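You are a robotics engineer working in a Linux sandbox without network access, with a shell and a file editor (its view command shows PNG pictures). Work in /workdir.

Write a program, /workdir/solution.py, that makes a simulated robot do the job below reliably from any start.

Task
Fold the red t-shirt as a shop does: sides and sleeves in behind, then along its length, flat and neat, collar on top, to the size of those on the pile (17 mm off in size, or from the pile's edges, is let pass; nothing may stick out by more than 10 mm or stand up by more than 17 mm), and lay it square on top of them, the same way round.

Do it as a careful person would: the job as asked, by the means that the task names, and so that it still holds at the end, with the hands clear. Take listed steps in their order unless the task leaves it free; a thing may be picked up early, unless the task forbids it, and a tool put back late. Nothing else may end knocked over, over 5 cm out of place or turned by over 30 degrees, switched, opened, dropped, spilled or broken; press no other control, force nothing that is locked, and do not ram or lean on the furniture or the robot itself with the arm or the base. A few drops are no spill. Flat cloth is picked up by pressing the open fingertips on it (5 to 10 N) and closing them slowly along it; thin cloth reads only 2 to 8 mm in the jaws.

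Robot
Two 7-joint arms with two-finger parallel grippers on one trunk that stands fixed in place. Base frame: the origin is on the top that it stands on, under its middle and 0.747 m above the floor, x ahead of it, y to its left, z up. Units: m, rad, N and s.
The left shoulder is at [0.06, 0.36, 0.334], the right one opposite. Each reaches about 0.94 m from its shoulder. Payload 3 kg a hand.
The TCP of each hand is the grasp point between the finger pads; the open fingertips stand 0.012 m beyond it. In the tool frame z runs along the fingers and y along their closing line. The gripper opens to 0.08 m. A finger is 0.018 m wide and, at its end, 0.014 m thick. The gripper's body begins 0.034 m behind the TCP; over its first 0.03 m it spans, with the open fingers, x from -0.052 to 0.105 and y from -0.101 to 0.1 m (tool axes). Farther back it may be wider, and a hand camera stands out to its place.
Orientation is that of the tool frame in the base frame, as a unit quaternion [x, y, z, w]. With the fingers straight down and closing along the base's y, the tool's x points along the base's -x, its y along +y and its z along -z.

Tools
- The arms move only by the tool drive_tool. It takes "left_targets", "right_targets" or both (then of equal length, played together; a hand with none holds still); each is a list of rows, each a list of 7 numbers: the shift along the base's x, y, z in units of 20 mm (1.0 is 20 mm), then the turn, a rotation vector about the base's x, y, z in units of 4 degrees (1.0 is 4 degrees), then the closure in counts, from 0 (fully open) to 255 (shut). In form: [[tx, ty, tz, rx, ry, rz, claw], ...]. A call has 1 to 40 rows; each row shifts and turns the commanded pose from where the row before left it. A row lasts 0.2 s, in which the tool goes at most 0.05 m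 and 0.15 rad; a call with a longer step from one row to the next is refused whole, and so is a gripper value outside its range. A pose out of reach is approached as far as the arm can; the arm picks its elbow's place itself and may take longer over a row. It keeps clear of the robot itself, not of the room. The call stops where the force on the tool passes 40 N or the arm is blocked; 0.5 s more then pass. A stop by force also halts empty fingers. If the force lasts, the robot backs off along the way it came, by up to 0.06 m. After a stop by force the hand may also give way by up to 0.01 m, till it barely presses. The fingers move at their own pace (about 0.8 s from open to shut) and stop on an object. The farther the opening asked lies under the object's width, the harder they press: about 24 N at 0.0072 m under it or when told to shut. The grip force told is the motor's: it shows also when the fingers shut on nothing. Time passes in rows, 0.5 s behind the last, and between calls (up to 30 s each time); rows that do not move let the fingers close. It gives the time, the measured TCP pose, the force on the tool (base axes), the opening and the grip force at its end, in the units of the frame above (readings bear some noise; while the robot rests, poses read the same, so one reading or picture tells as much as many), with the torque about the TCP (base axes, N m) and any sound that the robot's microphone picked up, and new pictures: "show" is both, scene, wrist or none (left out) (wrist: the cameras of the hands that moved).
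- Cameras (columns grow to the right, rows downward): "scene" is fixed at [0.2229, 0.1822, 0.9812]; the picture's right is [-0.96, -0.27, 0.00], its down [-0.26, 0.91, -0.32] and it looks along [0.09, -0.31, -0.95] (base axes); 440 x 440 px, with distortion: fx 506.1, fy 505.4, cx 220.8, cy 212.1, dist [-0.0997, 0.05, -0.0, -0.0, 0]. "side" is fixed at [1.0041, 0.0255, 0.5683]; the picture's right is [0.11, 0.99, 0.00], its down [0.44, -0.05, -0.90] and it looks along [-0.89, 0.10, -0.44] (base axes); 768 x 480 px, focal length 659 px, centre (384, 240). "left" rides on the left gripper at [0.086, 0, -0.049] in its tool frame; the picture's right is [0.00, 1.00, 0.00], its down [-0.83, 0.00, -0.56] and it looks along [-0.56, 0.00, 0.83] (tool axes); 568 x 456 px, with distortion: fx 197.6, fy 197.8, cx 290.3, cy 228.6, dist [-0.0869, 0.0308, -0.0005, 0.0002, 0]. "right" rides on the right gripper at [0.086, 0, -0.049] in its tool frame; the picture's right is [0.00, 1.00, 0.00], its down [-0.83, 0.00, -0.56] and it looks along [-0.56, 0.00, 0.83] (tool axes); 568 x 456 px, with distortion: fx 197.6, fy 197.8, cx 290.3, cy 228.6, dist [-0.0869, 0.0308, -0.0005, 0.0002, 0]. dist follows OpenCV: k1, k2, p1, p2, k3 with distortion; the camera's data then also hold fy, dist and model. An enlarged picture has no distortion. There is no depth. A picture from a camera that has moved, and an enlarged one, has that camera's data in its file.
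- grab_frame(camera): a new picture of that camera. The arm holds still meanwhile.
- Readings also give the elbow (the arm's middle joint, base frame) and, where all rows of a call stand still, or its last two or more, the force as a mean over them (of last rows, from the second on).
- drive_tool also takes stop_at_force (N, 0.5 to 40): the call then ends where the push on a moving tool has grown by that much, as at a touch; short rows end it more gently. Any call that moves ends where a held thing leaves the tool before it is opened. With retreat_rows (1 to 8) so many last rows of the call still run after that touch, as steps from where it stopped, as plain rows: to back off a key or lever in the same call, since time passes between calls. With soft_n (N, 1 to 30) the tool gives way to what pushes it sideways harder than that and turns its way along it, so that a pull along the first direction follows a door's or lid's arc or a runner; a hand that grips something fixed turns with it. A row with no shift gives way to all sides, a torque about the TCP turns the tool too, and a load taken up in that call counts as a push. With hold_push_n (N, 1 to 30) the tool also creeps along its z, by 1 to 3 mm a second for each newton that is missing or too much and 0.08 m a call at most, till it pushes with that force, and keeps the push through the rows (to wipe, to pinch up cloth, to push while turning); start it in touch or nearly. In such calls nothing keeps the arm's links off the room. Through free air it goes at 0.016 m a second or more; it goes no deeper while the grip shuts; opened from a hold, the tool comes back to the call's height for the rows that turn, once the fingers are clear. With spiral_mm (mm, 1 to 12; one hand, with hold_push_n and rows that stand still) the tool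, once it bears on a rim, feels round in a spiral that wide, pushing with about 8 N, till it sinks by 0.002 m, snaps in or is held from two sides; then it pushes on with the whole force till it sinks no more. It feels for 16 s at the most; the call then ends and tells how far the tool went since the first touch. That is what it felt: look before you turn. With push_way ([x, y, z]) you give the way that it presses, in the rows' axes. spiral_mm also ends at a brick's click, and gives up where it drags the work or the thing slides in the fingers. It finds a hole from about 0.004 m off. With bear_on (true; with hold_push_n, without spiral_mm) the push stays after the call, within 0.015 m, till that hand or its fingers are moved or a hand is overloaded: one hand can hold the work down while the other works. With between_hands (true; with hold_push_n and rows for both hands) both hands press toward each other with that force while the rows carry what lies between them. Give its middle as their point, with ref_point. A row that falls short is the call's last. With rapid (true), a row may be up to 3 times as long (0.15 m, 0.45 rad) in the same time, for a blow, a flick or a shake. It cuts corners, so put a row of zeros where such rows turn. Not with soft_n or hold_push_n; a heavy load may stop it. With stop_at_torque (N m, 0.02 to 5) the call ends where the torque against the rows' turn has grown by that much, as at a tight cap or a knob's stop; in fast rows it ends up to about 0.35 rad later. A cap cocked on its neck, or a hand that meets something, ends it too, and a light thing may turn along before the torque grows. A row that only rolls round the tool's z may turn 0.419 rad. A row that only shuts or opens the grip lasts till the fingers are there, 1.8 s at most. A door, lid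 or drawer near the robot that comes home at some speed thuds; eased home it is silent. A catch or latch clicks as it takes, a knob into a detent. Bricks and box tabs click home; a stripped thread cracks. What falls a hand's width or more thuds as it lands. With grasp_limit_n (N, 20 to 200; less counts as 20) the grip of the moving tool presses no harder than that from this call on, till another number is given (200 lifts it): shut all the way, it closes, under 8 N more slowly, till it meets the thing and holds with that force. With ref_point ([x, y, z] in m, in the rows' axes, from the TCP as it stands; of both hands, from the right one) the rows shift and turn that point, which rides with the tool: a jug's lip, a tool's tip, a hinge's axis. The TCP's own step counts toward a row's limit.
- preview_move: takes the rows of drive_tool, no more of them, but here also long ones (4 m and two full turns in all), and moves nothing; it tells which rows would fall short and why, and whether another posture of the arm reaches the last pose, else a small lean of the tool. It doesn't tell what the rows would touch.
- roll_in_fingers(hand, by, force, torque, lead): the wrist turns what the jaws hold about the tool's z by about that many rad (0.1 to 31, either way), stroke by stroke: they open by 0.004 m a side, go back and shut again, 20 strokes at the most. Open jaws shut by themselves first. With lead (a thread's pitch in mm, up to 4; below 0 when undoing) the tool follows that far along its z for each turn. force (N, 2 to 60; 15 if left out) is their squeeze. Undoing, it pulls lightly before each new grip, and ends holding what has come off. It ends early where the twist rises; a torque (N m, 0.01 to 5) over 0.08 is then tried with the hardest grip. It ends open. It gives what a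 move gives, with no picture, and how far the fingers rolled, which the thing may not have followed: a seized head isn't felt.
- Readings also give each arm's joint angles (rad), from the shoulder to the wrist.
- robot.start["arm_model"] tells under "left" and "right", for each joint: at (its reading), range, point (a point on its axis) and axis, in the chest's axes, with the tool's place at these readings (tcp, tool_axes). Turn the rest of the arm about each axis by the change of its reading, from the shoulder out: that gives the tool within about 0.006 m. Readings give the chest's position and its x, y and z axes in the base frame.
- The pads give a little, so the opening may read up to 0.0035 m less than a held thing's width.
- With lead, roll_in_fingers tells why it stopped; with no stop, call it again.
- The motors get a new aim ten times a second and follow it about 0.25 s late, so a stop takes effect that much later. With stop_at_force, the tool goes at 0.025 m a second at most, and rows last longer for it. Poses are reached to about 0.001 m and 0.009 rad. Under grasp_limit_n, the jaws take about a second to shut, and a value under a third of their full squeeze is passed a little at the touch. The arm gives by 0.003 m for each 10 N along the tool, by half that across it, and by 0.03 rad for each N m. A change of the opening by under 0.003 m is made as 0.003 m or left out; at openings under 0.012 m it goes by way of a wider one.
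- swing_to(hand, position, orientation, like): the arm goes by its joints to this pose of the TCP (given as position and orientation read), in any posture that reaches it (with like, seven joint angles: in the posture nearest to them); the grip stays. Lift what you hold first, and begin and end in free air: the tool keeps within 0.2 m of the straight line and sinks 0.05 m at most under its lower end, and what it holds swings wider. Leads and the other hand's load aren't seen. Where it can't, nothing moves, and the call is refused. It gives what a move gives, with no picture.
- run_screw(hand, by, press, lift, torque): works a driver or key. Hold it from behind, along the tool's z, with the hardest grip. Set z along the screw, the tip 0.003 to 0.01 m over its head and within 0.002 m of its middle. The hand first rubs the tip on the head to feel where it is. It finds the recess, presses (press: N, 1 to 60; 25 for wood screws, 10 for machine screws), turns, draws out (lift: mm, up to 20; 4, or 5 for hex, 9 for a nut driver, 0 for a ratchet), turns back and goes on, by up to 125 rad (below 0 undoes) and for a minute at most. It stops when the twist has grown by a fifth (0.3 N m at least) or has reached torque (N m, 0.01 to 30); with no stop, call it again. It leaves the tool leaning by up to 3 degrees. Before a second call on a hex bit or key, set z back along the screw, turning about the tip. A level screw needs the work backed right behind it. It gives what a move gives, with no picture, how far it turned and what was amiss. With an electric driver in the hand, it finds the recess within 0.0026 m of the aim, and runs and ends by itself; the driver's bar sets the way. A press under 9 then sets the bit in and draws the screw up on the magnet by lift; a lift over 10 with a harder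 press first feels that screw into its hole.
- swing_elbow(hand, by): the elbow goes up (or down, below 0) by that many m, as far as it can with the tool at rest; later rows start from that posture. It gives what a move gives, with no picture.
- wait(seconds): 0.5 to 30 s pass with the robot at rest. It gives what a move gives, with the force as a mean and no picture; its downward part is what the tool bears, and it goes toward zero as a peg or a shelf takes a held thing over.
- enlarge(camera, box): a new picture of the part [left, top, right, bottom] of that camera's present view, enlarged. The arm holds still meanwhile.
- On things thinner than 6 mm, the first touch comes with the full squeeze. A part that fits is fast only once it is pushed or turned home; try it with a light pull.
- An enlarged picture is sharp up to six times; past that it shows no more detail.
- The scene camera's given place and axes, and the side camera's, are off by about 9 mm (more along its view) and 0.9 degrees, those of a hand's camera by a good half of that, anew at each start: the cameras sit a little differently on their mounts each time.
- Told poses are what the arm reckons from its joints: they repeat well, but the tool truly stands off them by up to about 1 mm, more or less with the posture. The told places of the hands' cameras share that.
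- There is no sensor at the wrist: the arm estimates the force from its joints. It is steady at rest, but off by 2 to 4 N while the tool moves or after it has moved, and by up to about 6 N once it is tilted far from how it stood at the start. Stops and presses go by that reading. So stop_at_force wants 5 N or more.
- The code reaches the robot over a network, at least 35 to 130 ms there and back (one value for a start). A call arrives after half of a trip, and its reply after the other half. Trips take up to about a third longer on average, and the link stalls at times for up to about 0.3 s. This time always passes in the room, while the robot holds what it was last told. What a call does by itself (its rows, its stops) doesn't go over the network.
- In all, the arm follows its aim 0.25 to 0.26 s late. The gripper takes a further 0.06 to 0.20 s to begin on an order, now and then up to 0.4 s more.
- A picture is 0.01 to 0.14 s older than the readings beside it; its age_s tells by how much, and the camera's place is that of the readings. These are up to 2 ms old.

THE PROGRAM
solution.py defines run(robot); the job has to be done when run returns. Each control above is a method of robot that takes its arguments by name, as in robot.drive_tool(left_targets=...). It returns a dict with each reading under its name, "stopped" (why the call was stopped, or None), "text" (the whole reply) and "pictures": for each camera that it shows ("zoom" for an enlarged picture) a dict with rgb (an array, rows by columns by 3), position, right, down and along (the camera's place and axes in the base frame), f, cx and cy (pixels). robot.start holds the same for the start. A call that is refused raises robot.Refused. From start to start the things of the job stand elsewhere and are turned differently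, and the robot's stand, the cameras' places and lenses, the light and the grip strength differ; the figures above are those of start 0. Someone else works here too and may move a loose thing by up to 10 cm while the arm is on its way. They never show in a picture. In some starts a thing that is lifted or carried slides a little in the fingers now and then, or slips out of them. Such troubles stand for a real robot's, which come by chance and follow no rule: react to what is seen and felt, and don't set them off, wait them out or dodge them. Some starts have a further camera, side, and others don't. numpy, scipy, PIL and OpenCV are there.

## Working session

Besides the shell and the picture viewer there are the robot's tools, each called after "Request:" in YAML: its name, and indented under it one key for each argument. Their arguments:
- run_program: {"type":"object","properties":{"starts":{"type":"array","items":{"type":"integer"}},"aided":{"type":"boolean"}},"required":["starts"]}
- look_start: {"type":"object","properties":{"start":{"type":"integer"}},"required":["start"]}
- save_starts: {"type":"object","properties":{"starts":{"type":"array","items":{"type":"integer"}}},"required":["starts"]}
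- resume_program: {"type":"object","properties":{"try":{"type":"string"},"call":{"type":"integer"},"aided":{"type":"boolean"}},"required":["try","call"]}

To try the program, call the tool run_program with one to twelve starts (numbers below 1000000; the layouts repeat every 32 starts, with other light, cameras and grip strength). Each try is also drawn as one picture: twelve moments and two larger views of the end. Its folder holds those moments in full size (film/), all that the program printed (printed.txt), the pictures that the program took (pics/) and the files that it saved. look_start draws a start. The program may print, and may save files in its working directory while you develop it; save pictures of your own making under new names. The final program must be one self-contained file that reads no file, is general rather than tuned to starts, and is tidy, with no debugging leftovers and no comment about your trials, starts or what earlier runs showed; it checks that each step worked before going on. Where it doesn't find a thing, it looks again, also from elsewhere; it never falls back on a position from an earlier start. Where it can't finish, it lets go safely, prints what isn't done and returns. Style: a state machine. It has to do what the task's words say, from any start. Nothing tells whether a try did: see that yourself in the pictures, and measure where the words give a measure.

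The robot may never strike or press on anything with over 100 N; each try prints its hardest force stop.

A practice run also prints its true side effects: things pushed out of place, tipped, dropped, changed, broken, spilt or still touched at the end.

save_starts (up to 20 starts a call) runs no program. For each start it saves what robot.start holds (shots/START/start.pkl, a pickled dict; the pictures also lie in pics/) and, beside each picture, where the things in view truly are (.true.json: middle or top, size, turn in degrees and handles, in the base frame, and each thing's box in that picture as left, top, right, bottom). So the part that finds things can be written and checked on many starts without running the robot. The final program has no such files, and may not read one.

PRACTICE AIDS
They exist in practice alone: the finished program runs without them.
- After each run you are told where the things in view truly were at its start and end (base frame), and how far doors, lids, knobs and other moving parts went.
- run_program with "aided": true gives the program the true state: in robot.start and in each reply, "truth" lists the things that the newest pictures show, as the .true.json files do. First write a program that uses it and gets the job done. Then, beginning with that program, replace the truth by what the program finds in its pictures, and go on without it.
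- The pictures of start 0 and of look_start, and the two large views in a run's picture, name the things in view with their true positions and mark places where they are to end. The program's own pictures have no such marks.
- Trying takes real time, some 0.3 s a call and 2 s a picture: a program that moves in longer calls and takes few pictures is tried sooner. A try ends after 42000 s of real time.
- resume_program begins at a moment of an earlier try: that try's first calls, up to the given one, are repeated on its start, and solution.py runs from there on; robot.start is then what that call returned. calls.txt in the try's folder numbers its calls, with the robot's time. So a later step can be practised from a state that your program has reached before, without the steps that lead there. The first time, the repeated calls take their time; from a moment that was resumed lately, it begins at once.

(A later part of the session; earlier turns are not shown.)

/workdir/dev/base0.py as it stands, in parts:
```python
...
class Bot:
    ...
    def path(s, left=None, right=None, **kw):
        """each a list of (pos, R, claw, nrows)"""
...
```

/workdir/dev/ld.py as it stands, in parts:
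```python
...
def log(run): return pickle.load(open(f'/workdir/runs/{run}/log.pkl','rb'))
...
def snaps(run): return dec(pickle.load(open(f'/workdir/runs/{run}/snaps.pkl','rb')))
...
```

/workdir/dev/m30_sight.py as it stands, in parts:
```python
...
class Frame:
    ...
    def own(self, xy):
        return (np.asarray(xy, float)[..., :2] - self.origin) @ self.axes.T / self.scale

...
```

```bash
cd /workdir/dev; cat m10_motion.py
```

```text
# ----------------------------------------------------------------------------------------------
# Arms: kinematics, clearance and motion
#
# A pose is six numbers: the place of the fingertips, then yaw, pitch and roll in degrees. With all
# angles zero the fingers point down and close along y, and the camera is on the side of the robot.
# Pitch tips the wrist away from the camera, roll tips it along the closing line.
# ----------------------------------------------------------------------------------------------

FINGER_END = 0.012
FINGERS_DOWN = np.diag([-1.0, 1.0, -1.0])
# Balls round the wrist, gripper, camera and fingers, in the tool frame: x, y, z, radius.
HAND_BALLS = np.array([
    [0, 0, -0.235, 0.055], [0, 0, -0.185, 0.055], [0, 0, -0.13, 0.062],
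    [0, 0.07, -0.068, 0.038], [0, -0.07, -0.068, 0.038], [0, 0.025, -0.068, 0.038],
    [0, -0.025, -0.068, 0.038], [-0.032, 0, -0.066, 0.026], [0.05, 0, -0.08, 0.025],
    [0.086, 0, -0.058, 0.025], [0, 0.03, -0.015, 0.024], [0, -0.03, -0.015, 0.024]])
# The lowest corners of the gripper's body and camera, in the tool frame.
HAND_CORNERS = np.array([[x, side * y, -0.034] for side in (1, -1)
                         for x, y in ((-0.052, 0.02), (-0.025, 0.1), (0.025, 0.1), (0.105, 0.025))])
LINK_RADII = np.array([0.085, 0.075, 0.07, 0.07, 0.07, 0.068, 0.068, 0.068, 0.065] + [0.052] * 6)
BALL_RADII = np.concatenate([LINK_RADII, HAND_BALLS[:, 3]])
BALL_LINKS = [0, 0, 0, 0, 1, 1, 2, 2, 3] + [4] * 6 + [6] * len(HAND_BALLS)
COLUMN, MOVING, HAND = slice(0, 4), slice(4, None), slice(len(LINK_RADII), None)
# The camera mast on the robot's stand, as balls: x, y, z, radius.
MAST_BALLS = np.array([[0, 0, 0.03, 0.06], [0.03, 0, 0.09, 0.04]]
                      + [[-0.02 - 0.1 * z, 0, z, 0.04] for z in np.arange(0.12, 0.95, 0.07)])


def rotation(poses):
    """Orientation matrices of poses."""
    angles = np.asarray(poses)[..., 3:] * [1, 1, -1]
    matrices = Rotation.from_euler("ZYX", angles.reshape(-1, 3), degrees=True).as_matrix() @ FINGERS_DOWN
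    return matrices.reshape(angles.shape[:-1] + (3, 3))


def ball_gap(a, radii_a, b, radii_b):
    """Least gap between two sets of balls; leading axes are kept."""
    square = (a * a).sum(-1)[..., :, None] + (b * b).sum(-1)[..., None, :] - 2 * a @ np.swapaxes(b, -1, -2)
    return (np.sqrt(np.maximum(square, 0)) - radii_a[:, None] - radii_b).min(axis=(-1, -2))


class Arm:
    """Kinematics of one arm, from the model that the robot tells. Works on many postures at once."""

    def __init__(self, model, chest):
        self.zero = np.array(model["at"])
        self.limits = np.array(model["range"])
        self.limits[3, 0] = 0.75  # a stretched elbow counts as the joint's end
        points, axes = np.array(model["point"]) + chest, np.array([unit(a) for a in model["axis"]])
        self.foot, self.sense = points[0, :2], np.sign(axes[0, 2])
        self.joints = np.stack([np.c_[points, np.ones(7)], np.c_[axes, np.zeros(7)]], -1)
        self.twists = np.zeros((7, 4, 4))
        self.twists[:, :3, :3] = np.cross(np.eye(3), axes[:, None])
        self.twists[:, :3, 3] = np.cross(points, axes)
        self.squares = self.twists @ self.twists
        self.tool = np.eye(4)
        self.tool[:3, :3] = Rotation.from_matrix(np.array(model["tool_axes"]).T).as_matrix()
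        self.tool[:3, 3] = np.array(model["tcp"]) + chest
        shoulder, elbow, wrist = points[1], points[3], points[4]
        fore = axes[4] * np.sign(axes[4] @ (wrist - elbow))
        balls = [at(shoulder, 0.08), at(shoulder, 0.2), shoulder + 0.055 * axes[1], shoulder - 0.055 * axes[1],
                 (shoulder + points[2]) / 2, 0.8 * points[2] + 0.2 * shoulder,
                 elbow + 0.045 * axes[3], elbow - 0.045 * axes[3], wrist - 0.27 * fore]
        balls += [wrist - back * fore + side * wide * axes[5]
                  for back, wide in ((0.17, 0.05), (0.085, 0.065), (0.0, 0.065)) for side in (1, -1)]
        balls += list(self.tool[:3, 3] + HAND_BALLS[:, :3] @ self.tool[:3, :3].T)
        self.ball_points = np.c_[balls, np.ones(len(balls))][..., None]

    def frames(self, q):
        turned = (q - self.zero)[..., None, None]
        frames = np.eye(4) + np.sin(turned) * self.twists + (1 - np.cos(turned)) * self.squares
        for i in range(1, 7):
            frames[..., i, :, :] = frames[..., i - 1, :, :] @ frames[..., i, :, :]
        return frames

    def balls(self, q):
        return (self.frames(q)[..., BALL_LINKS, :3, :] @ self.ball_points)[..., 0]

    def slack(self, q):
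        """How far each joint is from its nearer end, and the arm from having shoulder and wrist straight at once."""
        bent = np.hypot(q[..., 1:2], q[..., 5:6]) + 0.05
        return np.concatenate([np.minimum(q - self.limits[:, 0], self.limits[:, 1] - q), bent], -1)

    def follow(self, q, paths, rounds):
        """Joint angles along paths of poses, reached by the least joint motion as the robot does it."""
        rots = rotation(paths)
        places = paths[..., :3] - FINGER_END * rots[..., 2]
        q = np.tile(q, (len(paths), 1))
        joints, misses = np.empty(paths.shape[:2] + (7,)), np.empty(paths.shape[:2])
        for step in range(paths.shape[1]):
            for _ in range(rounds):
                frames = self.frames(q)
                tool = frames[:, 6] @ self.tool
                spin = rots[:, step] @ np.swapaxes(tool[:, :3, :3], 1, 2)
                error = np.concatenate([places[:, step] - tool[:, :3, 3],
                                        (spin[:, [2, 0, 1], [1, 2, 0]] - spin[:, [1, 2, 0], [2, 0, 1]]) / 2], 1)
                lines = frames[:, :, :3] @ self.joints
                lever, axes = tool[:, None, :3, 3] - lines[..., 0], lines[..., 1]
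                jacobian = np.concatenate([axes[..., [1, 2, 0]] * lever[..., [2, 0, 1]]
                                           - axes[..., [2, 0, 1]] * lever[..., [1, 2, 0]], axes], 2)
                pull = np.linalg.solve(np.swapaxes(jacobian, 1, 2) @ jacobian + 1e-4 * np.eye(6), error[..., None])
                q = q + np.clip((jacobian @ pull)[..., 0], -0.6, 0.6)
            joints[:, step], misses[:, step] = q, np.linalg.norm(error, axis=1)
        return joints, misses

    def posture(self, pose, swivel=0.0):
        """Easy joint angles for a pose, with the elbow swung aside by about so many rad."""
        bearing = heading(pose[:2] - self.foot)
        roll = self.limits[6].mean() + math.radians(
            wrap(self.sense * (bearing - pose[3]) - math.degrees(self.limits[6].mean())))
        seed = np.array([self.sense * math.radians(bearing) - 0.9 * swivel, 0.3, swivel, 2.2, 0.0, 1.0, roll])
        return self.follow(seed, pose[None, None], 12)[0][0, 0]


class Way:
    """A waypoint of one hand.

    Without a place the hand stays where it is. Without a yaw it keeps the one it has, plus spin.
    give tells by how many degrees yaw, pitch and roll may depart from these wishes at little cost;
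    with give=None the whole orientation stays as it was, but for spin. lean tips the wrist along
    the base's x and y by so many degrees, whatever the yaw.
    """

    def __init__(self, tip=None, yaw=None, pitch=0.0, roll=0.0, give=None, spin=0.0, lean=(0.0, 0.0),
                 claw=None, rows=1, speed=0.24):
        self.tip, self.yaw, self.pitch, self.roll, self.give = tip, yaw, pitch, roll, give
        self.spin, self.lean, self.claw, self.rows, self.speed = spin, lean, claw, rows, speed


EXACT, FREE = (0, 0, 0), (60, 40, 30)
# First guesses of the search for orientations: shares of the give in yaw, pitch and roll of both hands.
SCATTER = np.random.default_rng(0).normal(0.0, 0.5, (48, 6))


def rest_place(hand):
    return np.array([0.42, 0.2 * SIDE[hand], 0.36])


class Stance:
    """What a hand is told, and the joint angles that go with it."""

    def __init__(self, pose, claw, q):
        self.pose, self.claw, self.q = pose, claw, q


class Plan:
    """The chosen one of several moves: its number, cost and waypoints, and the stances at the first of them."""

    def __init__(self, index, cost, ways, first):
        self.index, self.cost, self.ways, self.first = index, cost, ways, first


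class Body:
    """Moves the hands along waypoints, choosing their orientations so that the arms reach and keep clear."""

    def __init__(self, robot):
        self.robot = robot
        chest = np.array(robot.start["chest position"])
        self.arms = {h: Arm(robot.start["arm_model"][h], chest) for h in HANDS}
        self.walls = [(np.array([-1.0, 0.0]), 0.2)]
        self.table = 0.0
        self.pile = None
        self.last = robot.start
        self.now = {h: Stance(np.zeros(6), 0 if self.opening(h) > 0.02 else SHUT, None) for h in HANDS}
        self.take_reading(robot.start, HANDS)

    def opening(self, hand):
        return self.last[hand + "_opening"]

    def measured(self, hand):
        """The pose that the hand has, as against the one it is told."""
        matrix = Rotation.from_quat(self.last[hand + "_orientation"]).as_matrix()
        yaw, pitch, roll = Rotation.from_matrix(matrix @ FINGERS_DOWN).as_euler("ZYX", degrees=True)
        return np.r_[self.last[hand + "_position"] + FINGER_END * matrix[:, 2], yaw, pitch, -roll]

    def tip(self, hand):
        return self.measured(hand)[:3]

    def take_reading(self, reply, reset=()):
        self.last = reply
        for hand, old in self.now.items():
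            pose = old.pose
            if hand in reset:
                pose = self.measured(hand)
                pose[3] = old.pose[3] + wrap(pose[3] - old.pose[3])
            self.now[hand] = Stance(pose, old.claw, np.array(reply[hand + "_joint angles"]))

    def room(self, balls):
        """The gaps from an arm's balls to the walls, to the mast and from its hand to its own column."""
        moving, radii = balls[..., MOVING, :], BALL_RADII[MOVING]
        gaps = [(far - moving[..., :2] @ normal - radii).min(-1) for normal, far in self.walls]
        gaps.append(ball_gap(moving, radii, MAST_BALLS[:, :3], MAST_BALLS[:, 3]))
        gaps.append(ball_gap(balls[..., HAND, :], BALL_RADII[HAND], balls[..., COLUMN, :], BALL_RADII[COLUMN]))
        return np.stack(gaps, -1)

    def margins(self, paths, start, rounds):
        """Follows paths on the model. Gives the joint angles and, for each step, what is left to each limit."""
        joints, balls, left = {}, {}, {}
        for hand, arm in self.arms.items():
            if hand not in paths:
                balls[hand] = arm.balls(start[hand].q)
                continue
            q, misses = arm.follow(start[hand].q, paths[hand], rounds)
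            joints[hand], balls[hand] = q, arm.balls(q)
            corners = paths[hand][..., None, :3] + (HAND_CORNERS - FINGER_END * UP) @ np.swapaxes(
                rotation(paths[hand]), -1, -2)
            floor = corners[..., 2] - np.minimum(self.table, paths[hand][..., 2:3])
            if self.pile is not None:
                floor = np.minimum(floor, self.pile.distance(corners))
            left.update({(hand, "reach"): arm.slack(q), (hand, "aim"): -misses[..., None],
                         (hand, "room"): self.room(balls[hand]), (hand, "floor"): floor})
        left["other", "room"] = ball_gap(balls["left"], BALL_RADII, balls["right"], BALL_RADII)[..., None]
        return joints, left

    def keys(self, hand, pose, ways):
        """The wished poses from this one on, and for each open choice how it changes them."""
        poses, choices = [pose], []
        for i, way in enumerate(ways, 1):
            pose = pose.copy()
            pose[:3] = pose[:3] if way.tip is None else way.tip
            pose[3] = (pose[3] if way.yaw is None else way.yaw) + way.spin
            if way.give is not None:
                outward = pose[:2] - self.arms[hand].foot
                lean = np.interp(norm(outward), [0.15, 0.22, 0.32, 0.45, 0.7, 0.8, 0.9], [40, 28, 14, 0, 0, -15, -45])
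                easy = lean * direction(heading(outward) - pose[3]) * (np.array(way.give[1:]) >= 20)
                pose[4:] = easy + [way.pitch, way.roll] + norm(way.lean) * direction(heading(way.lean) - pose[3])
                for column, give in enumerate(way.give, 3):
                    if give:
                        effect = np.zeros((len(ways) + 1, 6))
                        for j in range(i, len(ways) + 1):
                            later = ways[j - 1]
                            if j > i and (later.yaw is not None if column == 3 else later.give is not None):
                                break
                            effect[j, column] = give
                        choices.append((column - 3, effect))
            poses.append(pose)
        return np.array(poses), choices

    @staticmethod
    def blend(counts):
        """The matrix that spreads key poses evenly over so many steps each."""
        marks = np.concatenate([i + np.arange(1, n + 1) / n for i, n in enumerate(counts)])
        return np.maximum(0, 1 - np.abs(marks[:, None] - np.arange(len(counts) + 1)))

    @staticmethod
    def evened(ways):
        length = max(len(w) for w in ways.values())
        return {h: list(w) + [Way()] * (length - len(w)) for h, w in ways.items()}

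    def arrange(self, ways, start=None, rounds=7):
        """Settles the open orientations. Gives the cost and waypoints with nothing left open."""
        start, ways = start or self.now, self.evened(ways)
        keys, effects = {}, []
        for hand in ways:
            keys[hand], choices = self.keys(hand, start[hand].pose, ways[hand])
            effects += [(hand, *choice) for choice in choices]
        count = len(effects)
        basis = {h: np.array([e * (owner == h) for owner, _, e in effects]).reshape(count, *keys[h].shape) for h in ways}
        steps = np.max([np.maximum(np.linalg.norm(np.diff(k[:, :3], axis=0), axis=1) / 0.07,
                                   np.abs(np.diff(k[:, 3:], axis=0)).max(axis=1) / 25) for k in keys.values()], axis=0)
        opened = np.any([[bool(w.give and any(w.give)) for w in ways[h]] for h in ways], axis=0)
        blend = self.blend(np.maximum(np.ceil(steps), 1 + opened).astype(int))
        wanted = {"reach": (0.18, 0.06), "aim": (-0.02, 0.01), "room": (0.035, 0.012), "floor": (0.014, 0.005)}

        def strains(x):
            paths = {h: blend @ (keys[h] + np.tensordot(x, basis[h], 1)) for h in ways}
            joints, left = self.margins(paths, start, 2)
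            parts = [np.maximum(0, wanted[kind][0] - value) / wanted[kind][1] for (_, kind), value in left.items()]
            for hand, q in joints.items():
                parts += [np.diff(q, axis=1) / 1.2, q[:, -1:, 2] / 1.5]
            return np.concatenate([x] + [p.reshape(len(x), -1) for p in parts], axis=1)

        x = np.zeros(count)
        cost = float((strains(x[None]) ** 2).sum())
        if cost > 12 and count:
            groups = [3 * HANDS.index(hand) + column for hand, column, _ in effects]
            trials = np.vstack([x, SCATTER[:, groups]])
            costs = (strains(trials) ** 2).sum(axis=1)
            x, cost = trials[costs.argmin()], float(costs.min())
        for _ in range(rounds if count and cost > 1 else 0):
            probe = strains(x + np.vstack([np.zeros(count), 0.02 * np.eye(count)]))
            slope = (probe[1:] - probe[0]) / 0.02
            trials = np.array([x - np.linalg.solve(slope @ slope.T + damping * np.eye(count), slope @ probe[0])
                               for damping in (0.0, 1.0, 4.0, 16.0, 64.0, 256.0, 2000.0, 20000.0)])
            costs = (strains(trials) ** 2).sum(axis=1)
            gain = cost - costs.min()
            if gain > 0:
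                x, cost = trials[costs.argmin()], float(costs.min())
            if gain < 0.05 + 0.01 * cost:
                break
        settled = {}
        for hand in ways:
            poses = (keys[hand] + np.tensordot(x, basis[hand], 1))[1:]
            settled[hand] = [Way(p[:3], *p[3:], EXACT, claw=w.claw, rows=w.rows, speed=w.speed)
                             for p, w in zip(poses, ways[hand])]
        return cost, settled

    def rows(self, ways, start=None, strict=False):
        """One stance for each row of the move, checked on the model. Raises NoWay.

        Unless strict, a limit that is passed already at the start may stay so.
        """
        start, ways = start or self.now, self.evened(ways)
        keys = {h: self.keys(h, start[h].pose, w)[0] for h, w in ways.items()}
        counts = np.max([[max(way.rows, norm(step[:3]) / (0.2 * way.speed), norm(step[3:]) / 8.0) - 1e-6
                          for way, step in zip(ways[h], np.diff(keys[h], axis=0))] for h in ways], axis=0)
        counts = np.ceil(counts).astype(int)
        paths = {h: np.vstack([k[:1], self.blend(counts) @ k])[None] for h, k in keys.items()}
        joints, left = self.margins(paths, start, 3)
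        least = {"reach": (0.03, 0.01), "aim": (-0.006, 0.0), "room": (0.008, 0.002), "floor": (0.002, 0.002)}
        for (hand, kind), value in left.items():
            bound, play = least[kind]
            short = (value[0] < (bound if strict else np.minimum(bound, value[0, 0] - play))).any(axis=1)
            if short.any():
                place = paths.get(hand, next(iter(paths.values())))[0, short.argmax(), :3]
                raise NoWay(f"not enough {kind} for the {hand} arm near {np.round(place, 2)}")
        stances = {}
        for hand in ways:
            claw, claws = start[hand].claw, []
            for way, n in zip(ways[hand], counts):
                claw = claw if way.claw is None else way.claw
                claws += [claw] * n
            stances[hand] = [Stance(*s) for s in zip(paths[hand][0, 1:], claws, joints[hand][0, 1:])]
        return stances

    def foresee(self, ways, start=None):
        """The stances of both hands after these waypoints. Raises NoWay."""
        start = start or self.now
        stances = self.rows(ways, start)
        return {h: stances[h][-1] if h in stances else start[h] for h in HANDS}

    def plan(self, options, enough=14.0):
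        """The easiest of several moves that begin with the hands empty, from any posture. Raises NoWay."""
        best, why = None, NoWay("there is no move to choose from")
        for swivel in (0.0, 0.5, -0.5):
            for index, ways in enumerate(options):
                start = dict(self.now)
                for hand, (first, *_) in ways.items():
                    pose = self.keys(hand, start[hand].pose, [first])[0][1]
                    start[hand] = Stance(pose, start[hand].claw, self.arms[hand].posture(pose, swivel))
                cost, settled = self.arrange(ways, start)
                if best is None or cost < best.cost:
                    try:
                        start = self.foresee({h: w[:1] for h, w in settled.items()}, start)
                        self.rows(settled, start, strict=True)
                    except NoWay as refusal:
                        why = refusal
                        continue
                    best = Plan(index, cost, settled, {h: start[h] for h in ways})
                    if cost < enough:
                        return best
            if best is not None and best.cost < 4 * enough:
                break
        if best is None:
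            raise why
        return best

    def swing_room(self, stances, order):
        """The least clearance while the arms swing by their joints to these stances, one after the other."""
        now, gaps = dict(self.now), []
        for hand in order:
            balls = self.arms[hand].balls(np.linspace(now[hand].q, stances[hand].q, 14)[1:])
            others = self.arms[OTHER[hand]].balls(now[OTHER[hand]].q)
            gaps += [self.room(balls).min(), ball_gap(balls, BALL_RADII, others, BALL_RADII).min(),
                     (balls[:, HAND, 2] - BALL_RADII[HAND]).min() - self.table - 0.05]
            if self.pile is not None:
                gaps.append((self.pile.distance(balls[:, HAND]) - BALL_RADII[HAND]).min())
            now[hand] = stances[hand]
        return min(gaps)

    def swing_route(self, first):
        """Stances from which the hands can go straight to these, and the order to swing there in; None if there are none."""
        middle = np.mean([stance.pose[:3] for stance in first.values()], axis=0)
        for apart, back, up in ((0, 0, 0), (0.05, 0, 0.12), (0.12, 0, 0.2), (0.1, 0.5, 0.1), (0, 1, 0), (0.1, 1, 0.1)):
            ways = {h: [Way((1 - back) * s.pose[:3] + back * rest_place(h) + apart * unit(s.pose[:3] - middle) + up * UP)]
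                    for h, s in first.items()}
            try:
                stances = self.foresee(ways, {**self.now, **first})
            except NoWay:
                continue
            order = max(itertools.permutations(first), key=lambda hands: self.swing_room(stances, hands))
            if self.swing_room(stances, order) > 0.003:
                return stances, order
        return None

    def begin(self, plan):
        """Takes the hands to a plan's first waypoints: straight where that leaves the arms at ease, else by swings."""
        for hand, stance in plan.first.items():
            self.now[hand].pose[3] += 360 * round((stance.pose[3] - self.now[hand].pose[3]) / 360)
        route, first = self.swing_route(plan.first), {h: w[:1] for h, w in plan.ways.items()}
        try:
            self.rows(plan.ways)
            if route is None or self.arrange(plan.ways)[0] < 1.3 * plan.cost + 8:
                return self.move(first)
        except NoWay:
            if route is None:
                raise
        stopped = self.swing(*route)
        arrived = all(norm(self.now[h].pose[:3] - w[0].tip) < 0.005 for h, w in first.items())
        return stopped if stopped or arrived else self.move(first)

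    def swing(self, stances, order):
        for hand in order:
            pose, matrix = stances[hand].pose, rotation(stances[hand].pose)
            try:
                reply = self.robot.swing_to(hand=hand, position=(pose[:3] - FINGER_END * matrix[:, 2]).tolist(),
                                            orientation=Rotation.from_matrix(matrix).as_quat().tolist(),
                                            like=stances[hand].q.tolist())
            except self.robot.Refused as refusal:
                raise NoWay(f"the {hand} arm can't swing there") from refusal
            self.now[hand].pose = pose.copy()
            self.take_reading(reply, (hand,))
            if reply["stopped"]:
                return reply["stopped"]
        return None

    def move(self, ways, **options):
        """Drives the hands along the waypoints. Gives the reason where the move was stopped, else None."""
        if any(w.give and any(w.give) for hand in ways for w in ways[hand]):
            ways = self.arrange(ways)[1]
        stances = self.rows(ways)
        length = len(next(iter(stances.values())))
        for first in range(0, length, 40):
            call = {k: v for k, v in options.items() if k != "show" or first + 40 >= length}
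            for hand in ways:
                part = [self.now[hand]] + stances[hand][first:first + 40]
                poses = np.array([s.pose for s in part])
                rots = rotation(poses)
                shifts = np.diff(poses[:, :3] - FINGER_END * rots[..., 2], axis=0)
                spins = Rotation.from_matrix(rots[1:] @ np.swapaxes(rots[:-1], 1, 2)).as_rotvec()
                if np.linalg.norm(shifts, axis=1).max() > 0.0499 or np.linalg.norm(spins, axis=1).max() > 0.149:
                    call["rapid"] = True
                call[hand + "_targets"] = [[*map(float, shift / 0.02), *map(float, np.degrees(spin) / 4), int(s.claw)]
                                           for shift, spin, s in zip(shifts, spins, part[1:])]
                self.now[hand] = part[-1]
            reply = self.robot.drive_tool(**call)
            unsure = reply["stopped"] or "hold_push_n" in options or "out of reach" in reply["text"]
            self.take_reading(reply, tuple(ways) if unsure else ())
            if reply["stopped"]:
                return reply["stopped"]
        return None

    def wait(self, seconds):
        self.take_reading(self.robot.wait(seconds=seconds))
```

```bash
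cd /workdir/dev; cat mk.py; cat c2.py; ls; cat sm.sh
```

```text
"""mk.py [final] | [CONF-expr] [TRY n] [extra.py]: builds solution.py (n = Spy number of a move call with a snapshot)"""
import sys,glob,pickle,zlib,base64,os,re
os.chdir('/workdir/dev'); src=''.join(open(f).read() for f in sorted(glob.glob('m[0-9]*.py'))); a=sys.argv[1:]
if a[:1]!=['final']:
    snaps={}; extra=''.join(open(x).read() for x in a if x.endswith('.py')); a=[x for x in a if not x.endswith('.py')]
    if len(a)>2:
        d=pickle.load(open(f'../runs/{a[1]}/snaps.pkl','rb'))[int(a[2])]; snaps[d['t']]=base64.b64encode(zlib.compress(pickle.dumps(d))).decode()
        L=pickle.load(open(f'../runs/{a[1]}/log.pkl','rb')); n=len(open(f'../runs/{a[1]}/calls.txt').read().strip().split('\n')); print('resume',a[1],'at call',n-len(L)+int(a[2]),d['state'])
    src+=open('x_dev.py').read()+open('x_run.py').read()+extra+f'\nCONF=dict({a[0] if a else ""})\nSNAPS={snaps!r}\n'
open('../solution.py','w').write(src)
def views(job):
    b=job.body; p=job.bench.pile; h=job.bench.nearest_first(p.middle)[0]; r=job.bench.robot
    note('pile',p.middle,p.frame.angle,p.size,p.top); note(r.T); n=0
    for a in (0,-45*SIDE[h],90*SIDE[h],-80*SIDE[h]):
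        try: peek(job,h,at(p.middle+0.27*direction(a),p.top+0.12),p.middle,-38); shoot(job,h,at(p.middle,p.top),0.15); n+=1
        except Trouble as e: pass
        if n>1: break
def go(job):
    try: job.run()
    except Halt: note('HALT')
    if job.outline is not None and job.bench.pile.beside(job.outline.middle)<0.02 or 'back in' in job.undone: job.bench.look_at_pile(is_red); views(job)
all.sh
base0.py
c1.py
c10.py
c11.py
c2.py
c3.py
c4.py
c5.py
c6.py
c7.py
c8.py
c9.py
calls.py
ce.py
ct.py
dbg.py
dry.py
e1.py
e10.py
e11.py
e12.py
e13.py
e14.py
e15.py
e16.py
e17.py
e18.py
e19.py
e2.py
e20.py
e3.py
e4.py
e5.py
e6.py
e7.py
e8.py
e9.py
ed.py
edges.pkl
fake.py
fin.py
fs.py
hem.py
kin0.py
lay2.py
ld.py
m00_head.py
m10_motion.py
m20_camera.py
m30_sight.py
m40_hands.py
m50_job.py
map1.py
mk.py
mk.sh
mkl.py
old
old_laying_fold.txt
old_laying_side.txt
old_m50_hemfold.txt
ov.py
pk.py
place.py
pr.py
ps.py
rect.py
sheet.py
show.sh
sm.sh
st.py
t1.py
t10.py
t2.py
t3.py
t4.py
t5.py
t6.py
t7.py
t8.py
t9.py
top.py
truth0.pkl
v5.sh
vis.py
world.py
x_dev.py
x_exp.py
x_run.py
zs.py
# sm.sh RUN: one line of states for each try
for d in /workdir/runs/$1_start*; do echo "== $(basename $d): $(grep '^#\|^END\|HALT\|CRASH' $d/notes.txt | awk '/^#/{ if($3=="inspect") printf "(%s) ",$9; else if($3!~/survey|gauge|align_cameras|make_room|check_folds|measure_pile|finish/) printf "%s:%s ",$3,substr($2,3,length($2)-3); next}{printf "%s ",$0}' | sed 's/fold_//g;s/lay_by_//g;s/_out//g')"; grep '^PRINT\|^TEXT\|Error' $d/notes.txt | cut -c1-170 | uniq; done
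```

```bash
cd /workdir/dev; cat x_dev.py x_run.py; cat ld.py; tail -30 ../runs/060_start68/notes.txt | cut -c1-400; ls ../runs/060_start68 | head -50
```

```text
# ---- development helpers (not part of the final program) ----
import time, pickle
class Spy:
    """logs every call"""
    def __init__(s, robot):
        s._r=robot; s.start=robot.start; s.Refused=robot.Refused; s.n=0; s.moved=0; s.t0=time.time(); s.T=None; s.log=[]
        s._see(robot.start)
    def _see(s,r):
        for t in r.get('truth') or []:
            if t['name']=='red t-shirt': s.T=t
    def __getattr__(s,name):
        f=getattr(s._r,name)
        def g(**kw):
            r=f(**kw); s.n+=1; s._see(r)
            if name in('drive_tool','swing_to'): s.moved=s.n
            e={k:v for k,v in r.items() if k not in('pictures',)}; e['call']=name; e['n']=s.n; e['kw']=kw; e['wall']=time.time()-s.t0
            s.log.append(e); pickle.dump(s.log,open('log.pkl','wb'))
            for c,p in (r.get('pictures') or {}).items():
                d={k:v for k,v in p.items() if k!='rgb'}; d['jpg']=cv2.imencode('.jpg',p['rgb'][:,:,::-1],[cv2.IMWRITE_JPEG_QUALITY,97,cv2.IMWRITE_JPEG_SAMPLING_FACTOR,cv2.IMWRITE_JPEG_SAMPLING_FACTOR_444])[1]; d['kw']={k:v for k,v in kw.items() if 'targets' not in k}
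                pickle.dump(d,open(f'p{s.n:03d}_{c}.pkl','wb'))
            if r.get('stopped') and 'as much as was asked' not in r['stopped']: note('STOP',s.n,r['stopped'])
            for x in r['text'].split('\n'):
                if 'leant' in x or 'out of reach' in x or 'sound' in x: note('TEXT',s.n,x)
            return r
        return g
_notes=[]
def note(*a):
    _notes.append(' '.join(str(np.round(x,3).tolist()) if isinstance(x,(np.ndarray,float)) else str(x) for x in a)); open('notes.txt','w').write('\n'.join(_notes)+'\n')
def rep(b,tag):
    r=b.robot; l=b.last; T=r.T
    note(f'#{r.n}',tag,'t',l['t'],'w',round(time.time()-r.t0),*[f"| {h[0]} {np.round(l[h+'_position'],3).tolist()} F{l[h+'_ft_force']} o{l[h+'_opening']}" for h in HANDS])
    if T: note('     ',T['own_corners'],T['neck'],T['lies_open'],T['top_z'])
    return T


# ---- development harness ----
import base64, zlib, traceback
def _enc(o):
    if isinstance(o,(Table,Pile,Frame)): return ('@',type(o).__name__,_enc(o.__dict__))
    if isinstance(o,dict): return {k:_enc(v) for k,v in o.items()}
    return o
def _dec(o):
    if isinstance(o,tuple) and len(o)==3 and isinstance(o[0],str) and o[0]=='@':
        x=object.__new__(globals()[o[1]]); x.__dict__.update(_dec(o[2])); return x
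    if isinstance(o,dict): return {k:_dec(v) for k,v in o.items()}
    return o
class Halt(Exception): pass
def peek(job,h,eye,target,pitch=-35):
    job.bench.go({h:Way(np.array(eye,float),heading(np.array(target[:2])-eye[:2]),pitch,give=EXACT)})
def shoot(job,h,c,r):
    P=job.body.now[h].pose; R=rotation(P); d=dict(job.bench.robot.start['pictures'].get(h) or dict(rgb=np.zeros((456,568,3)),f=197.6,cx=290,cy=228))
    d.update(position=P[:3]+R@[0.086,0,-0.061],right=R@[0,1,0],down=R@[-.83,0,-.56],along=R@[-.56,0,.83])
    job.bench.enlarged(h,Picture(d),np.array(c)+r*np.vstack([np.eye(3),-np.eye(3)]))
def run(robot):
    r=Spy(robot); job=Job(r); b=job.body; snaps={}; counts={}; r.job=job
    for key,blob in SNAPS.items():
        if len(SNAPS)==1 or abs(key-robot.start['t'])<1e-6:
            d=_dec(pickle.loads(zlib.decompress(base64.b64decode(blob))))
            job.__dict__.update(d['job']); job.bench.__dict__.update(d['bench']); b.walls=d['walls']; b.table=job.bench.table.height; b.pile=job.bench.pile
            for h in HANDS: b.now[h].claw=d['claw'][h]
            job.resume=getattr(job,CONF.get('state') or {**dict.fromkeys('lay_by_hem spread draw_out gather turn_round'.split(),'inspect'),**dict.fromkeys('fold_side fold_length'.split(),'check_folds'),**dict.fromkeys('carry fetch_pile'.split(),'check_packet')}.get(d['state'],d['state']))
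    def wrapstate(name):
        f=getattr(Job,name)
        def g(self):
            counts[name]=counts.get(name,0)+1
            if self.bench.pile is not None:
                snaps.setdefault(r.moved,_enc(dict(state=name,job={k:v for k,v in self.__dict__.items() if k not in('bench','body','outline','resume')},claw={h:b.now[h].claw for h in HANDS},
                    bench={k:v for k,v in self.bench.__dict__.items() if k not in('robot','body')},walls=b.walls,t=b.last['t'])))
                pickle.dump(snaps,open('snaps.pkl','wb'))
            T=r.T; note(f'#{r.n} (m{r.moved}) {name} t',b.last['t'],'w',round(time.time()-r.t0),*(['open',T['lies_open'],'top',T['top_z']] if T else []))
            if counts[name]>CONF.get('most',{}).get(name,999) or b.last['t']-robot.start['t']>CONF.get('seconds',1e9) and name not in CONF.get('free',()): raise Halt
            return f(self)
        g.__name__=name; setattr(Job,name,g)
    for name in STATES:
        if hasattr(Job,name): wrapstate(name)
    job.resume=getattr(job,job.resume.__name__)
    begin0=Body.begin
    def begin(self,P):
        if len(next(iter(P.ways.values())))>4: note('   plan',P.index,'cost',round(P.cost,1),*[f'{h[0]} {np.round(w[2].tip[:2],3).tolist()}{[round(a) for a in (w[2].yaw,w[2].pitch)]}->{np.round(w[-3].tip,3).tolist()}{[round(a) for a in (w[-3].yaw,w[-3].pitch,w[-3].roll)]}' for h,w in P.ways.items()])
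        return begin0(self,P)
    Body.begin=begin
    move0=Body.move
    def move(self,ways,**k):
        if any(w.claw==SHUT for v in ways.values() for w in v): note('   press',*[f"{h[0]} z{self.tip(h)[2]-self.table-tip_rise(self.now[h].pose[4]):.4f} y{job.bench.yielded(h):.4f} F{self.last[h+'_ft_force']}" for h in ways])
        n=len(next(iter(ways.values())))
        if CONF.get('watch') and getattr(job,'watching',None) and len(ways)==1 and job.watching not in ways and job.bench.holds(*ways) and all(w.give==EXACT for v in ways.values() for w in v):
            for i in range(n):
                s=move0(self,part(ways,i,i+1),**k); c=self.tip(*ways); shoot(job,job.watching,at(c,max(c[2]-0.1,0.08)),0.2)
                if s: return s
            return s
        if CONF.get('film') and n>4 and all(w.give==EXACT for v in ways.values() for w in v):
            for i in range(0,n,CONF['film']):
                s=move0(self,part(ways,i,i+CONF['film']),**k); r.grab_frame(camera='side')
                if s: return s
            return s
        s=move0(self,ways,**k)
        if any(w.claw==SHUT for v in ways.values() for w in v): note('   shut',*[self.opening(h) for h in ways])
        if 'stop_at_force' in k: note('   touch',*[f"{h[0]} {np.round(self.tip(h),4).tolist()} F{self.last[h+'_ft_force']}" for h in ways])
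        return s
    Body.move=move
    globals()['print']=lambda *a:(note('PRINT',*a),__import__('builtins').print(*a))
    try: CONF.get('go',Job.run)(job)
    except Halt: note('HALT')
    except Exception: note('CRASH',traceback.format_exc()); raise
    note('END t',b.last['t'],'w',round(time.time()-r.t0))
STATES='survey gauge align_cameras make_room measure_pile inspect gather draw_out turn_round spread lay_by_hem lay_by_shoulders fold_side check_folds slide fold_length check_packet fetch_pile return_pile carry check_pile pat relay nudge search recover give_up finish'.split()
"""loads the program's modules and saved pictures"""
import glob,types,pickle,cv2,numpy as np,sys,os
from scipy.spatial.transform import Rotation
S=types.ModuleType('S'); exec(compile(''.join(open(f).read() for f in sorted(glob.glob('/workdir/dev/m[0-9]*.py'))),'S','exec'),S.__dict__)
def raw(f):
    d=pickle.load(open(f,'rb')); d['rgb']=cv2.imdecode(d['jpg'],1)[:,:,::-1]; return d
def pic(f): return S.Picture(raw(f))
def log(run): return pickle.load(open(f'/workdir/runs/{run}/log.pkl','rb'))
def pose(e,h):
    R=Rotation.from_quat(e[h+'_orientation']).as_matrix(); y,p,r=Rotation.from_matrix(R@S.FINGERS_DOWN).as_euler('ZYX',degrees=True)
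    return np.r_[np.array(e[h+'_position'])+0.012*R[:,2],y,p,-r]
def dec(o):
    if isinstance(o,tuple) and len(o)==3 and isinstance(o[0],str) and o[0]=='@':
        x=object.__new__(getattr(S,o[1])); x.__dict__.update(dec(o[2])); return x
    if isinstance(o,dict): return {k:dec(v) for k,v in o.items()}
    return o
def snaps(run): return dec(pickle.load(open(f'/workdir/runs/{run}/snaps.pkl','rb')))
def sheet(ims,cols,w,h,out='/workdir/v/a.png'):
    rows=(len(ims)+cols-1)//cols; o=np.zeros((rows*h,cols*w,3),np.uint8)
    for i,im in enumerate(ims):
        im,txt=im if isinstance(im,tuple) else (im,'')
        s=min(w/im.shape[1],h/im.shape[0]); im=cv2.resize(np.ascontiguousarray(im),(int(im.shape[1]*s),int(im.shape[0]*s)),interpolation=cv2.INTER_AREA)
        for k,t in enumerate(txt.split('\n')): cv2.putText(im,t,(3,13+14*k),0,0.42,(0,0,0),3); cv2.putText(im,t,(3,13+14*k),0,0.42,(255,255,0),1)
        o[i//cols*h:i//cols*h+im.shape[0],i%cols*w:i%cols*w+im.shape[1]]=im
    cv2.imwrite(out,o[:,:,::-1])
#28 (m26) check_packet t 348.0 w 157 open 0.26 top 0.037
#33 (m29) slide t 352.8 w 168 open 0.26 top 0.037
   plan 0 cost 5.4 l [0.327, -0.001][-72, -13]->[0.279, 0.056, -0.003][-2, -13, 0] r [0.303, -0.169][-26, 30]->[0.429, -0.024, -0.003][44, 30, 0]
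#43 (m43) check_packet t 374.6 w 268 open 0.26 top 0.036
#49 (m45) fetch_pile t 381.0 w 276 open 0.26 top 0.036
   plan 0 cost 0.2 r [0.342, -0.422][-2, 18]->[0.406, -0.315, 0.063][-2, 18, 0]
#63 (m61) measure_pile t 398.8 w 297 open 0.26 top 0.036
#73 (m71) check_packet t 406.3 w 304 open 0.26 top 0.036
#78 (m74) carry t 407.9 w 309 open 0.26 top 0.036
   plan 2 cost 14.2 l [0.361, 0.095][-150, -20]->[0.327, -0.29, 0.077][-80, -19, 0] r [0.273, 0.05][39, -14]->[0.344, -0.389, 0.077][107, -20, -1]
   press l z0.0078 y0.0018 F[-0.7, 0.1, 4.6] r z0.0098 y0.0013 F[1.7, -0.8, 2.7]
STOP 88 stopped in row 11 (left hand): the held thing left the tool; the commanded pose is now the measured one
   shut 0.017 0.016
   press l z0.0094 y0.0000 F[0.2, -2.8, 3.0] r z0.0094 y0.0000 F[0.2, -0.1, 3.5]
   shut 0.01 0.011
#91 (m91) pat t 442.9 w 687 open 0.24 top 0.1
   plan 0 cost 0.1 r [0.438, -0.322][10, 8]->[0.438, -0.322, 0.063][10, 8, 0]
   plan 0 cost 0.1 r [0.374, -0.333][10, 15]->[0.374, -0.333, 0.063][10, 15, 0]
   plan 0 cost 0.1 r [0.311, -0.303][10, 25]->[0.311, -0.303, 0.063][10, 25, 0]
   plan 0 cost 0.2 r [0.324, -0.382][10, 24]->[0.324, -0.382, 0.063][10, 24, 0]
#122 (m122) check_pile t 481.9 w 1034 open 0.26 top 0.091
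PRINT edges beyond those of the pile, in mm: [[3, 2], [15, -5]]
#125 (m123) finish t 484.2 w 1037 open 0.26 top 0.091
#125 (m123) return_pile t 484.2 w 1037 open 0.26 top 0.091
   plan 0 cost 0.3 r [0.397, -0.329][-4, 18]->[0.338, -0.429, 0.063][-4, 18, 0]
#138 (m136) finish t 501.4 w 1182 open 0.25 top 0.093
PRINT Done: the red t-shirt lies folded on the pile.
pile [0.342, -0.428] 9.599 [0.217, 0.175] 0.063
{'name': 'red t-shirt', 'centre': [0.333, -0.431, 0.071], 'corners': [[0.458, -0.491, 0.065], [0.425, -0.324, 0.067], [0.229, -0.362, 0.077], [0.254, -0.517, 0.07]], 'top_z': 0.093, 'own_corners': [[0.411, -0.394, 0.062], [0.411, -0.443, 0.063], [0.35, -0.474, 0.068], [0.387, -0.483, 0.073]], 'lies_open': 0.25, 'neck': [0.439, -0.408, 0.061]}
END t 517.8 w 1197
calls.txt
film
film.png
log.pkl
notes.txt
p001_left.pkl
p002_right.pkl
p003_zoom.pkl
p004_zoom.pkl
p007_left.pkl
p008_right.pkl
p021_right.pkl
p022_zoom.pkl
p024_right.pkl
p025_zoom.pkl
p027_right.pkl
p028_zoom.pkl
p030_left.pkl
p031_right.pkl
p032_zoom.pkl
p033_zoom.pkl
p036_left.pkl
p037_right.pkl
p046_left.pkl
p047_right.pkl
p048_zoom.pkl
p049_zoom.pkl
p062_right.pkl
p063_zoom.pkl
p066_right.pkl
p067_zoom.pkl
p069_right.pkl
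p070_zoom.pkl
p072_right.pkl
p073_zoom.pkl
p075_left.pkl
p076_right.pkl
p077_zoom.pkl
p078_zoom.pkl
p081_left.pkl
p082_right.pkl
p124_right.pkl
p125_zoom.pkl
p137_right.pkl
p138_zoom.pkl
p141_right.pkl
p142_zoom.pkl
p144_zoom.pkl
p146_zoom.pkl
pics
```

```bash
cd /workdir/dev; cat > /tmp/w/a.py <<'E'
import sys; sys.path.insert(0,'/workdir/dev')
from ld import *
L=log('060_start68'); sn=snaps('060_start68')
for k,d in sn.items():
    f=d['job']['frame']; print(k,d['state'],None if f is None else (f.origin.round(3),round(f.angle,1)))
for e in L:
    if e['n'] in(4,33,49,78,125,138):
        for t in e.get('truth') or []:
            if 'red' in t['name'] or 'blue' in t['name']: print(e['n'],t)
f=sn[91]['job']['frame']
T=[t for t in L[77]['truth'] if 'red' in t['name']][0]
print(f.own(np.array(T['corners'])).round(3), f.own(np.array(T['centre'])).round(3), f.own(np.array(T['neck'])).round(3))
E
python3 /tmp/w/a.py
```

```text
0 check_folds (array([ 0.256, -0.152]), 54.8)
17 measure_pile (array([0.374, 0.015]), 234.9)
26 check_packet (array([0.374, 0.015]), 234.9)
29 slide (array([ 0.375, -0.005]), 229.0)
43 check_packet (array([0.3, 0.1]), 299.0)
45 fetch_pile (array([0.303, 0.1  ]), 297.1)
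61 measure_pile (array([0.303, 0.1  ]), 297.1)
71 check_packet (array([0.303, 0.1  ]), 297.1)
74 carry (array([0.303, 0.1  ]), 297.2)
91 pat (array([0.303, 0.1  ]), 297.2)
122 check_pile (array([0.303, 0.1  ]), 297.2)
123 finish (array([0.303, 0.1  ]), 297.2)
136 finish (array([0.303, 0.1  ]), 297.2)
4 {'name': 'red t-shirt', 'centre': [0.384, 0.03, 0.003], 'corners': [[0.321, -0.195, 0.007], [0.559, 0.146, 0.003], [0.425, 0.23, 0.005], [0.184, -0.096, 0.001]], 'top_z': 0.028, 'own_corners': [[0.274, -0.159, 0.013], [0.236, -0.138, 0.015], [0.478, 0.079, 0.028], [0.394, 0.147, 0.01]], 'lies_open': 0.49, 'neck': [0.494, 0.191, -0.002]}
33 {'name': 'red t-shirt', 'centre': [0.307, -0.081, 0.011], 'corners': [[0.294, -0.218, 0.003], [0.434, -0.061, 0.024], [0.309, 0.045, 0.004], [0.179, -0.106, 0.018]], 'top_z': 0.037, 'own_corners': [[0.274, -0.158, 0.01], [0.241, -0.139, 0.012], [0.273, -0.058, 0.005], [0.242, -0.062, 0.012]], 'lies_open': 0.26, 'neck': [0.241, -0.161, -0.002]}
49 {'name': 'red t-shirt', 'centre': [0.346, 0.009, 0.01], 'corners': [[0.325, -0.121, 0.019], [0.47, -0.057, 0.007], [0.373, 0.134, 0.022], [0.231, 0.058, 0.0]], 'top_z': 0.036, 'own_corners': [[0.407, -0.05, 0.009], [0.376, -0.074, 0.011], [0.312, -0.016, 0.005], [0.305, -0.046, 0.012]], 'lies_open': 0.26, 'neck': [0.399, -0.083, -0.002]}
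78 {'name': 'red t-shirt', 'centre': [0.346, 0.009, 0.01], 'corners': [[0.325, -0.121, 0.019], [0.47, -0.057, 0.007], [0.373, 0.134, 0.022], [0.231, 0.058, 0.0]], 'top_z': 0.036, 'own_corners': [[0.407, -0.05, 0.009], [0.376, -0.074, 0.011], [0.312, -0.016, 0.005], [0.305, -0.046, 0.012]], 'lies_open': 0.26, 'neck': [0.399, -0.083, -0.002]}
78 {'name': 'folded blue t-shirt', 'centre': [0.398, -0.329, 0.048], 'size': [0.189, 0.229, 0.021], 'yaw': -81.0, 'tilt': 0, 'foot_top_z': [0.038, 0.059]}
125 {'name': 'red t-shirt', 'centre': [0.385, -0.344, 0.071], 'corners': [[0.309, -0.433, 0.07], [0.513, -0.397, 0.066], [0.471, -0.23, 0.059], [0.279, -0.278, 0.076]], 'top_z': 0.091, 'own_corners': [[0.461, -0.305, 0.063], [0.462, -0.354, 0.063], [0.403, -0.387, 0.068], [0.439, -0.394, 0.073]], 'lies_open': 0.26, 'neck': [0.492, -0.313, 0.061]}
125 {'name': 'folded blue t-shirt', 'centre': [0.398, -0.334, 0.048], 'size': [0.189, 0.229, 0.021], 'yaw': -81.0, 'tilt': 0, 'foot_top_z': [0.038, 0.059]}
138 {'name': 'red t-shirt', 'centre': [0.333, -0.431, 0.071], 'corners': [[0.458, -0.491, 0.065], [0.425, -0.324, 0.067], [0.229, -0.362, 0.077], [0.254, -0.517, 0.07]], 'top_z': 0.093, 'own_corners': [[0.411, -0.394, 0.062], [0.411, -0.443, 0.063], [0.35, -0.474, 0.068], [0.387, -0.483, 0.073]], 'lies_open': 0.25, 'neck': [0.439, -0.408, 0.061]}
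138 {'name': 'folded blue t-shirt', 'centre': [0.348, -0.421, 0.048], 'size': [0.189, 0.229, 0.021], 'yaw': -82.0, 'tilt': 0, 'foot_top_z': [0.038, 0.059]}
[[ 0.207 -0.081]
 [ 0.216  0.077]
 [ 0.002  0.078]
 [ 0.005 -0.083]] [ 0.101 -0.003] [0.207 0.002]
```

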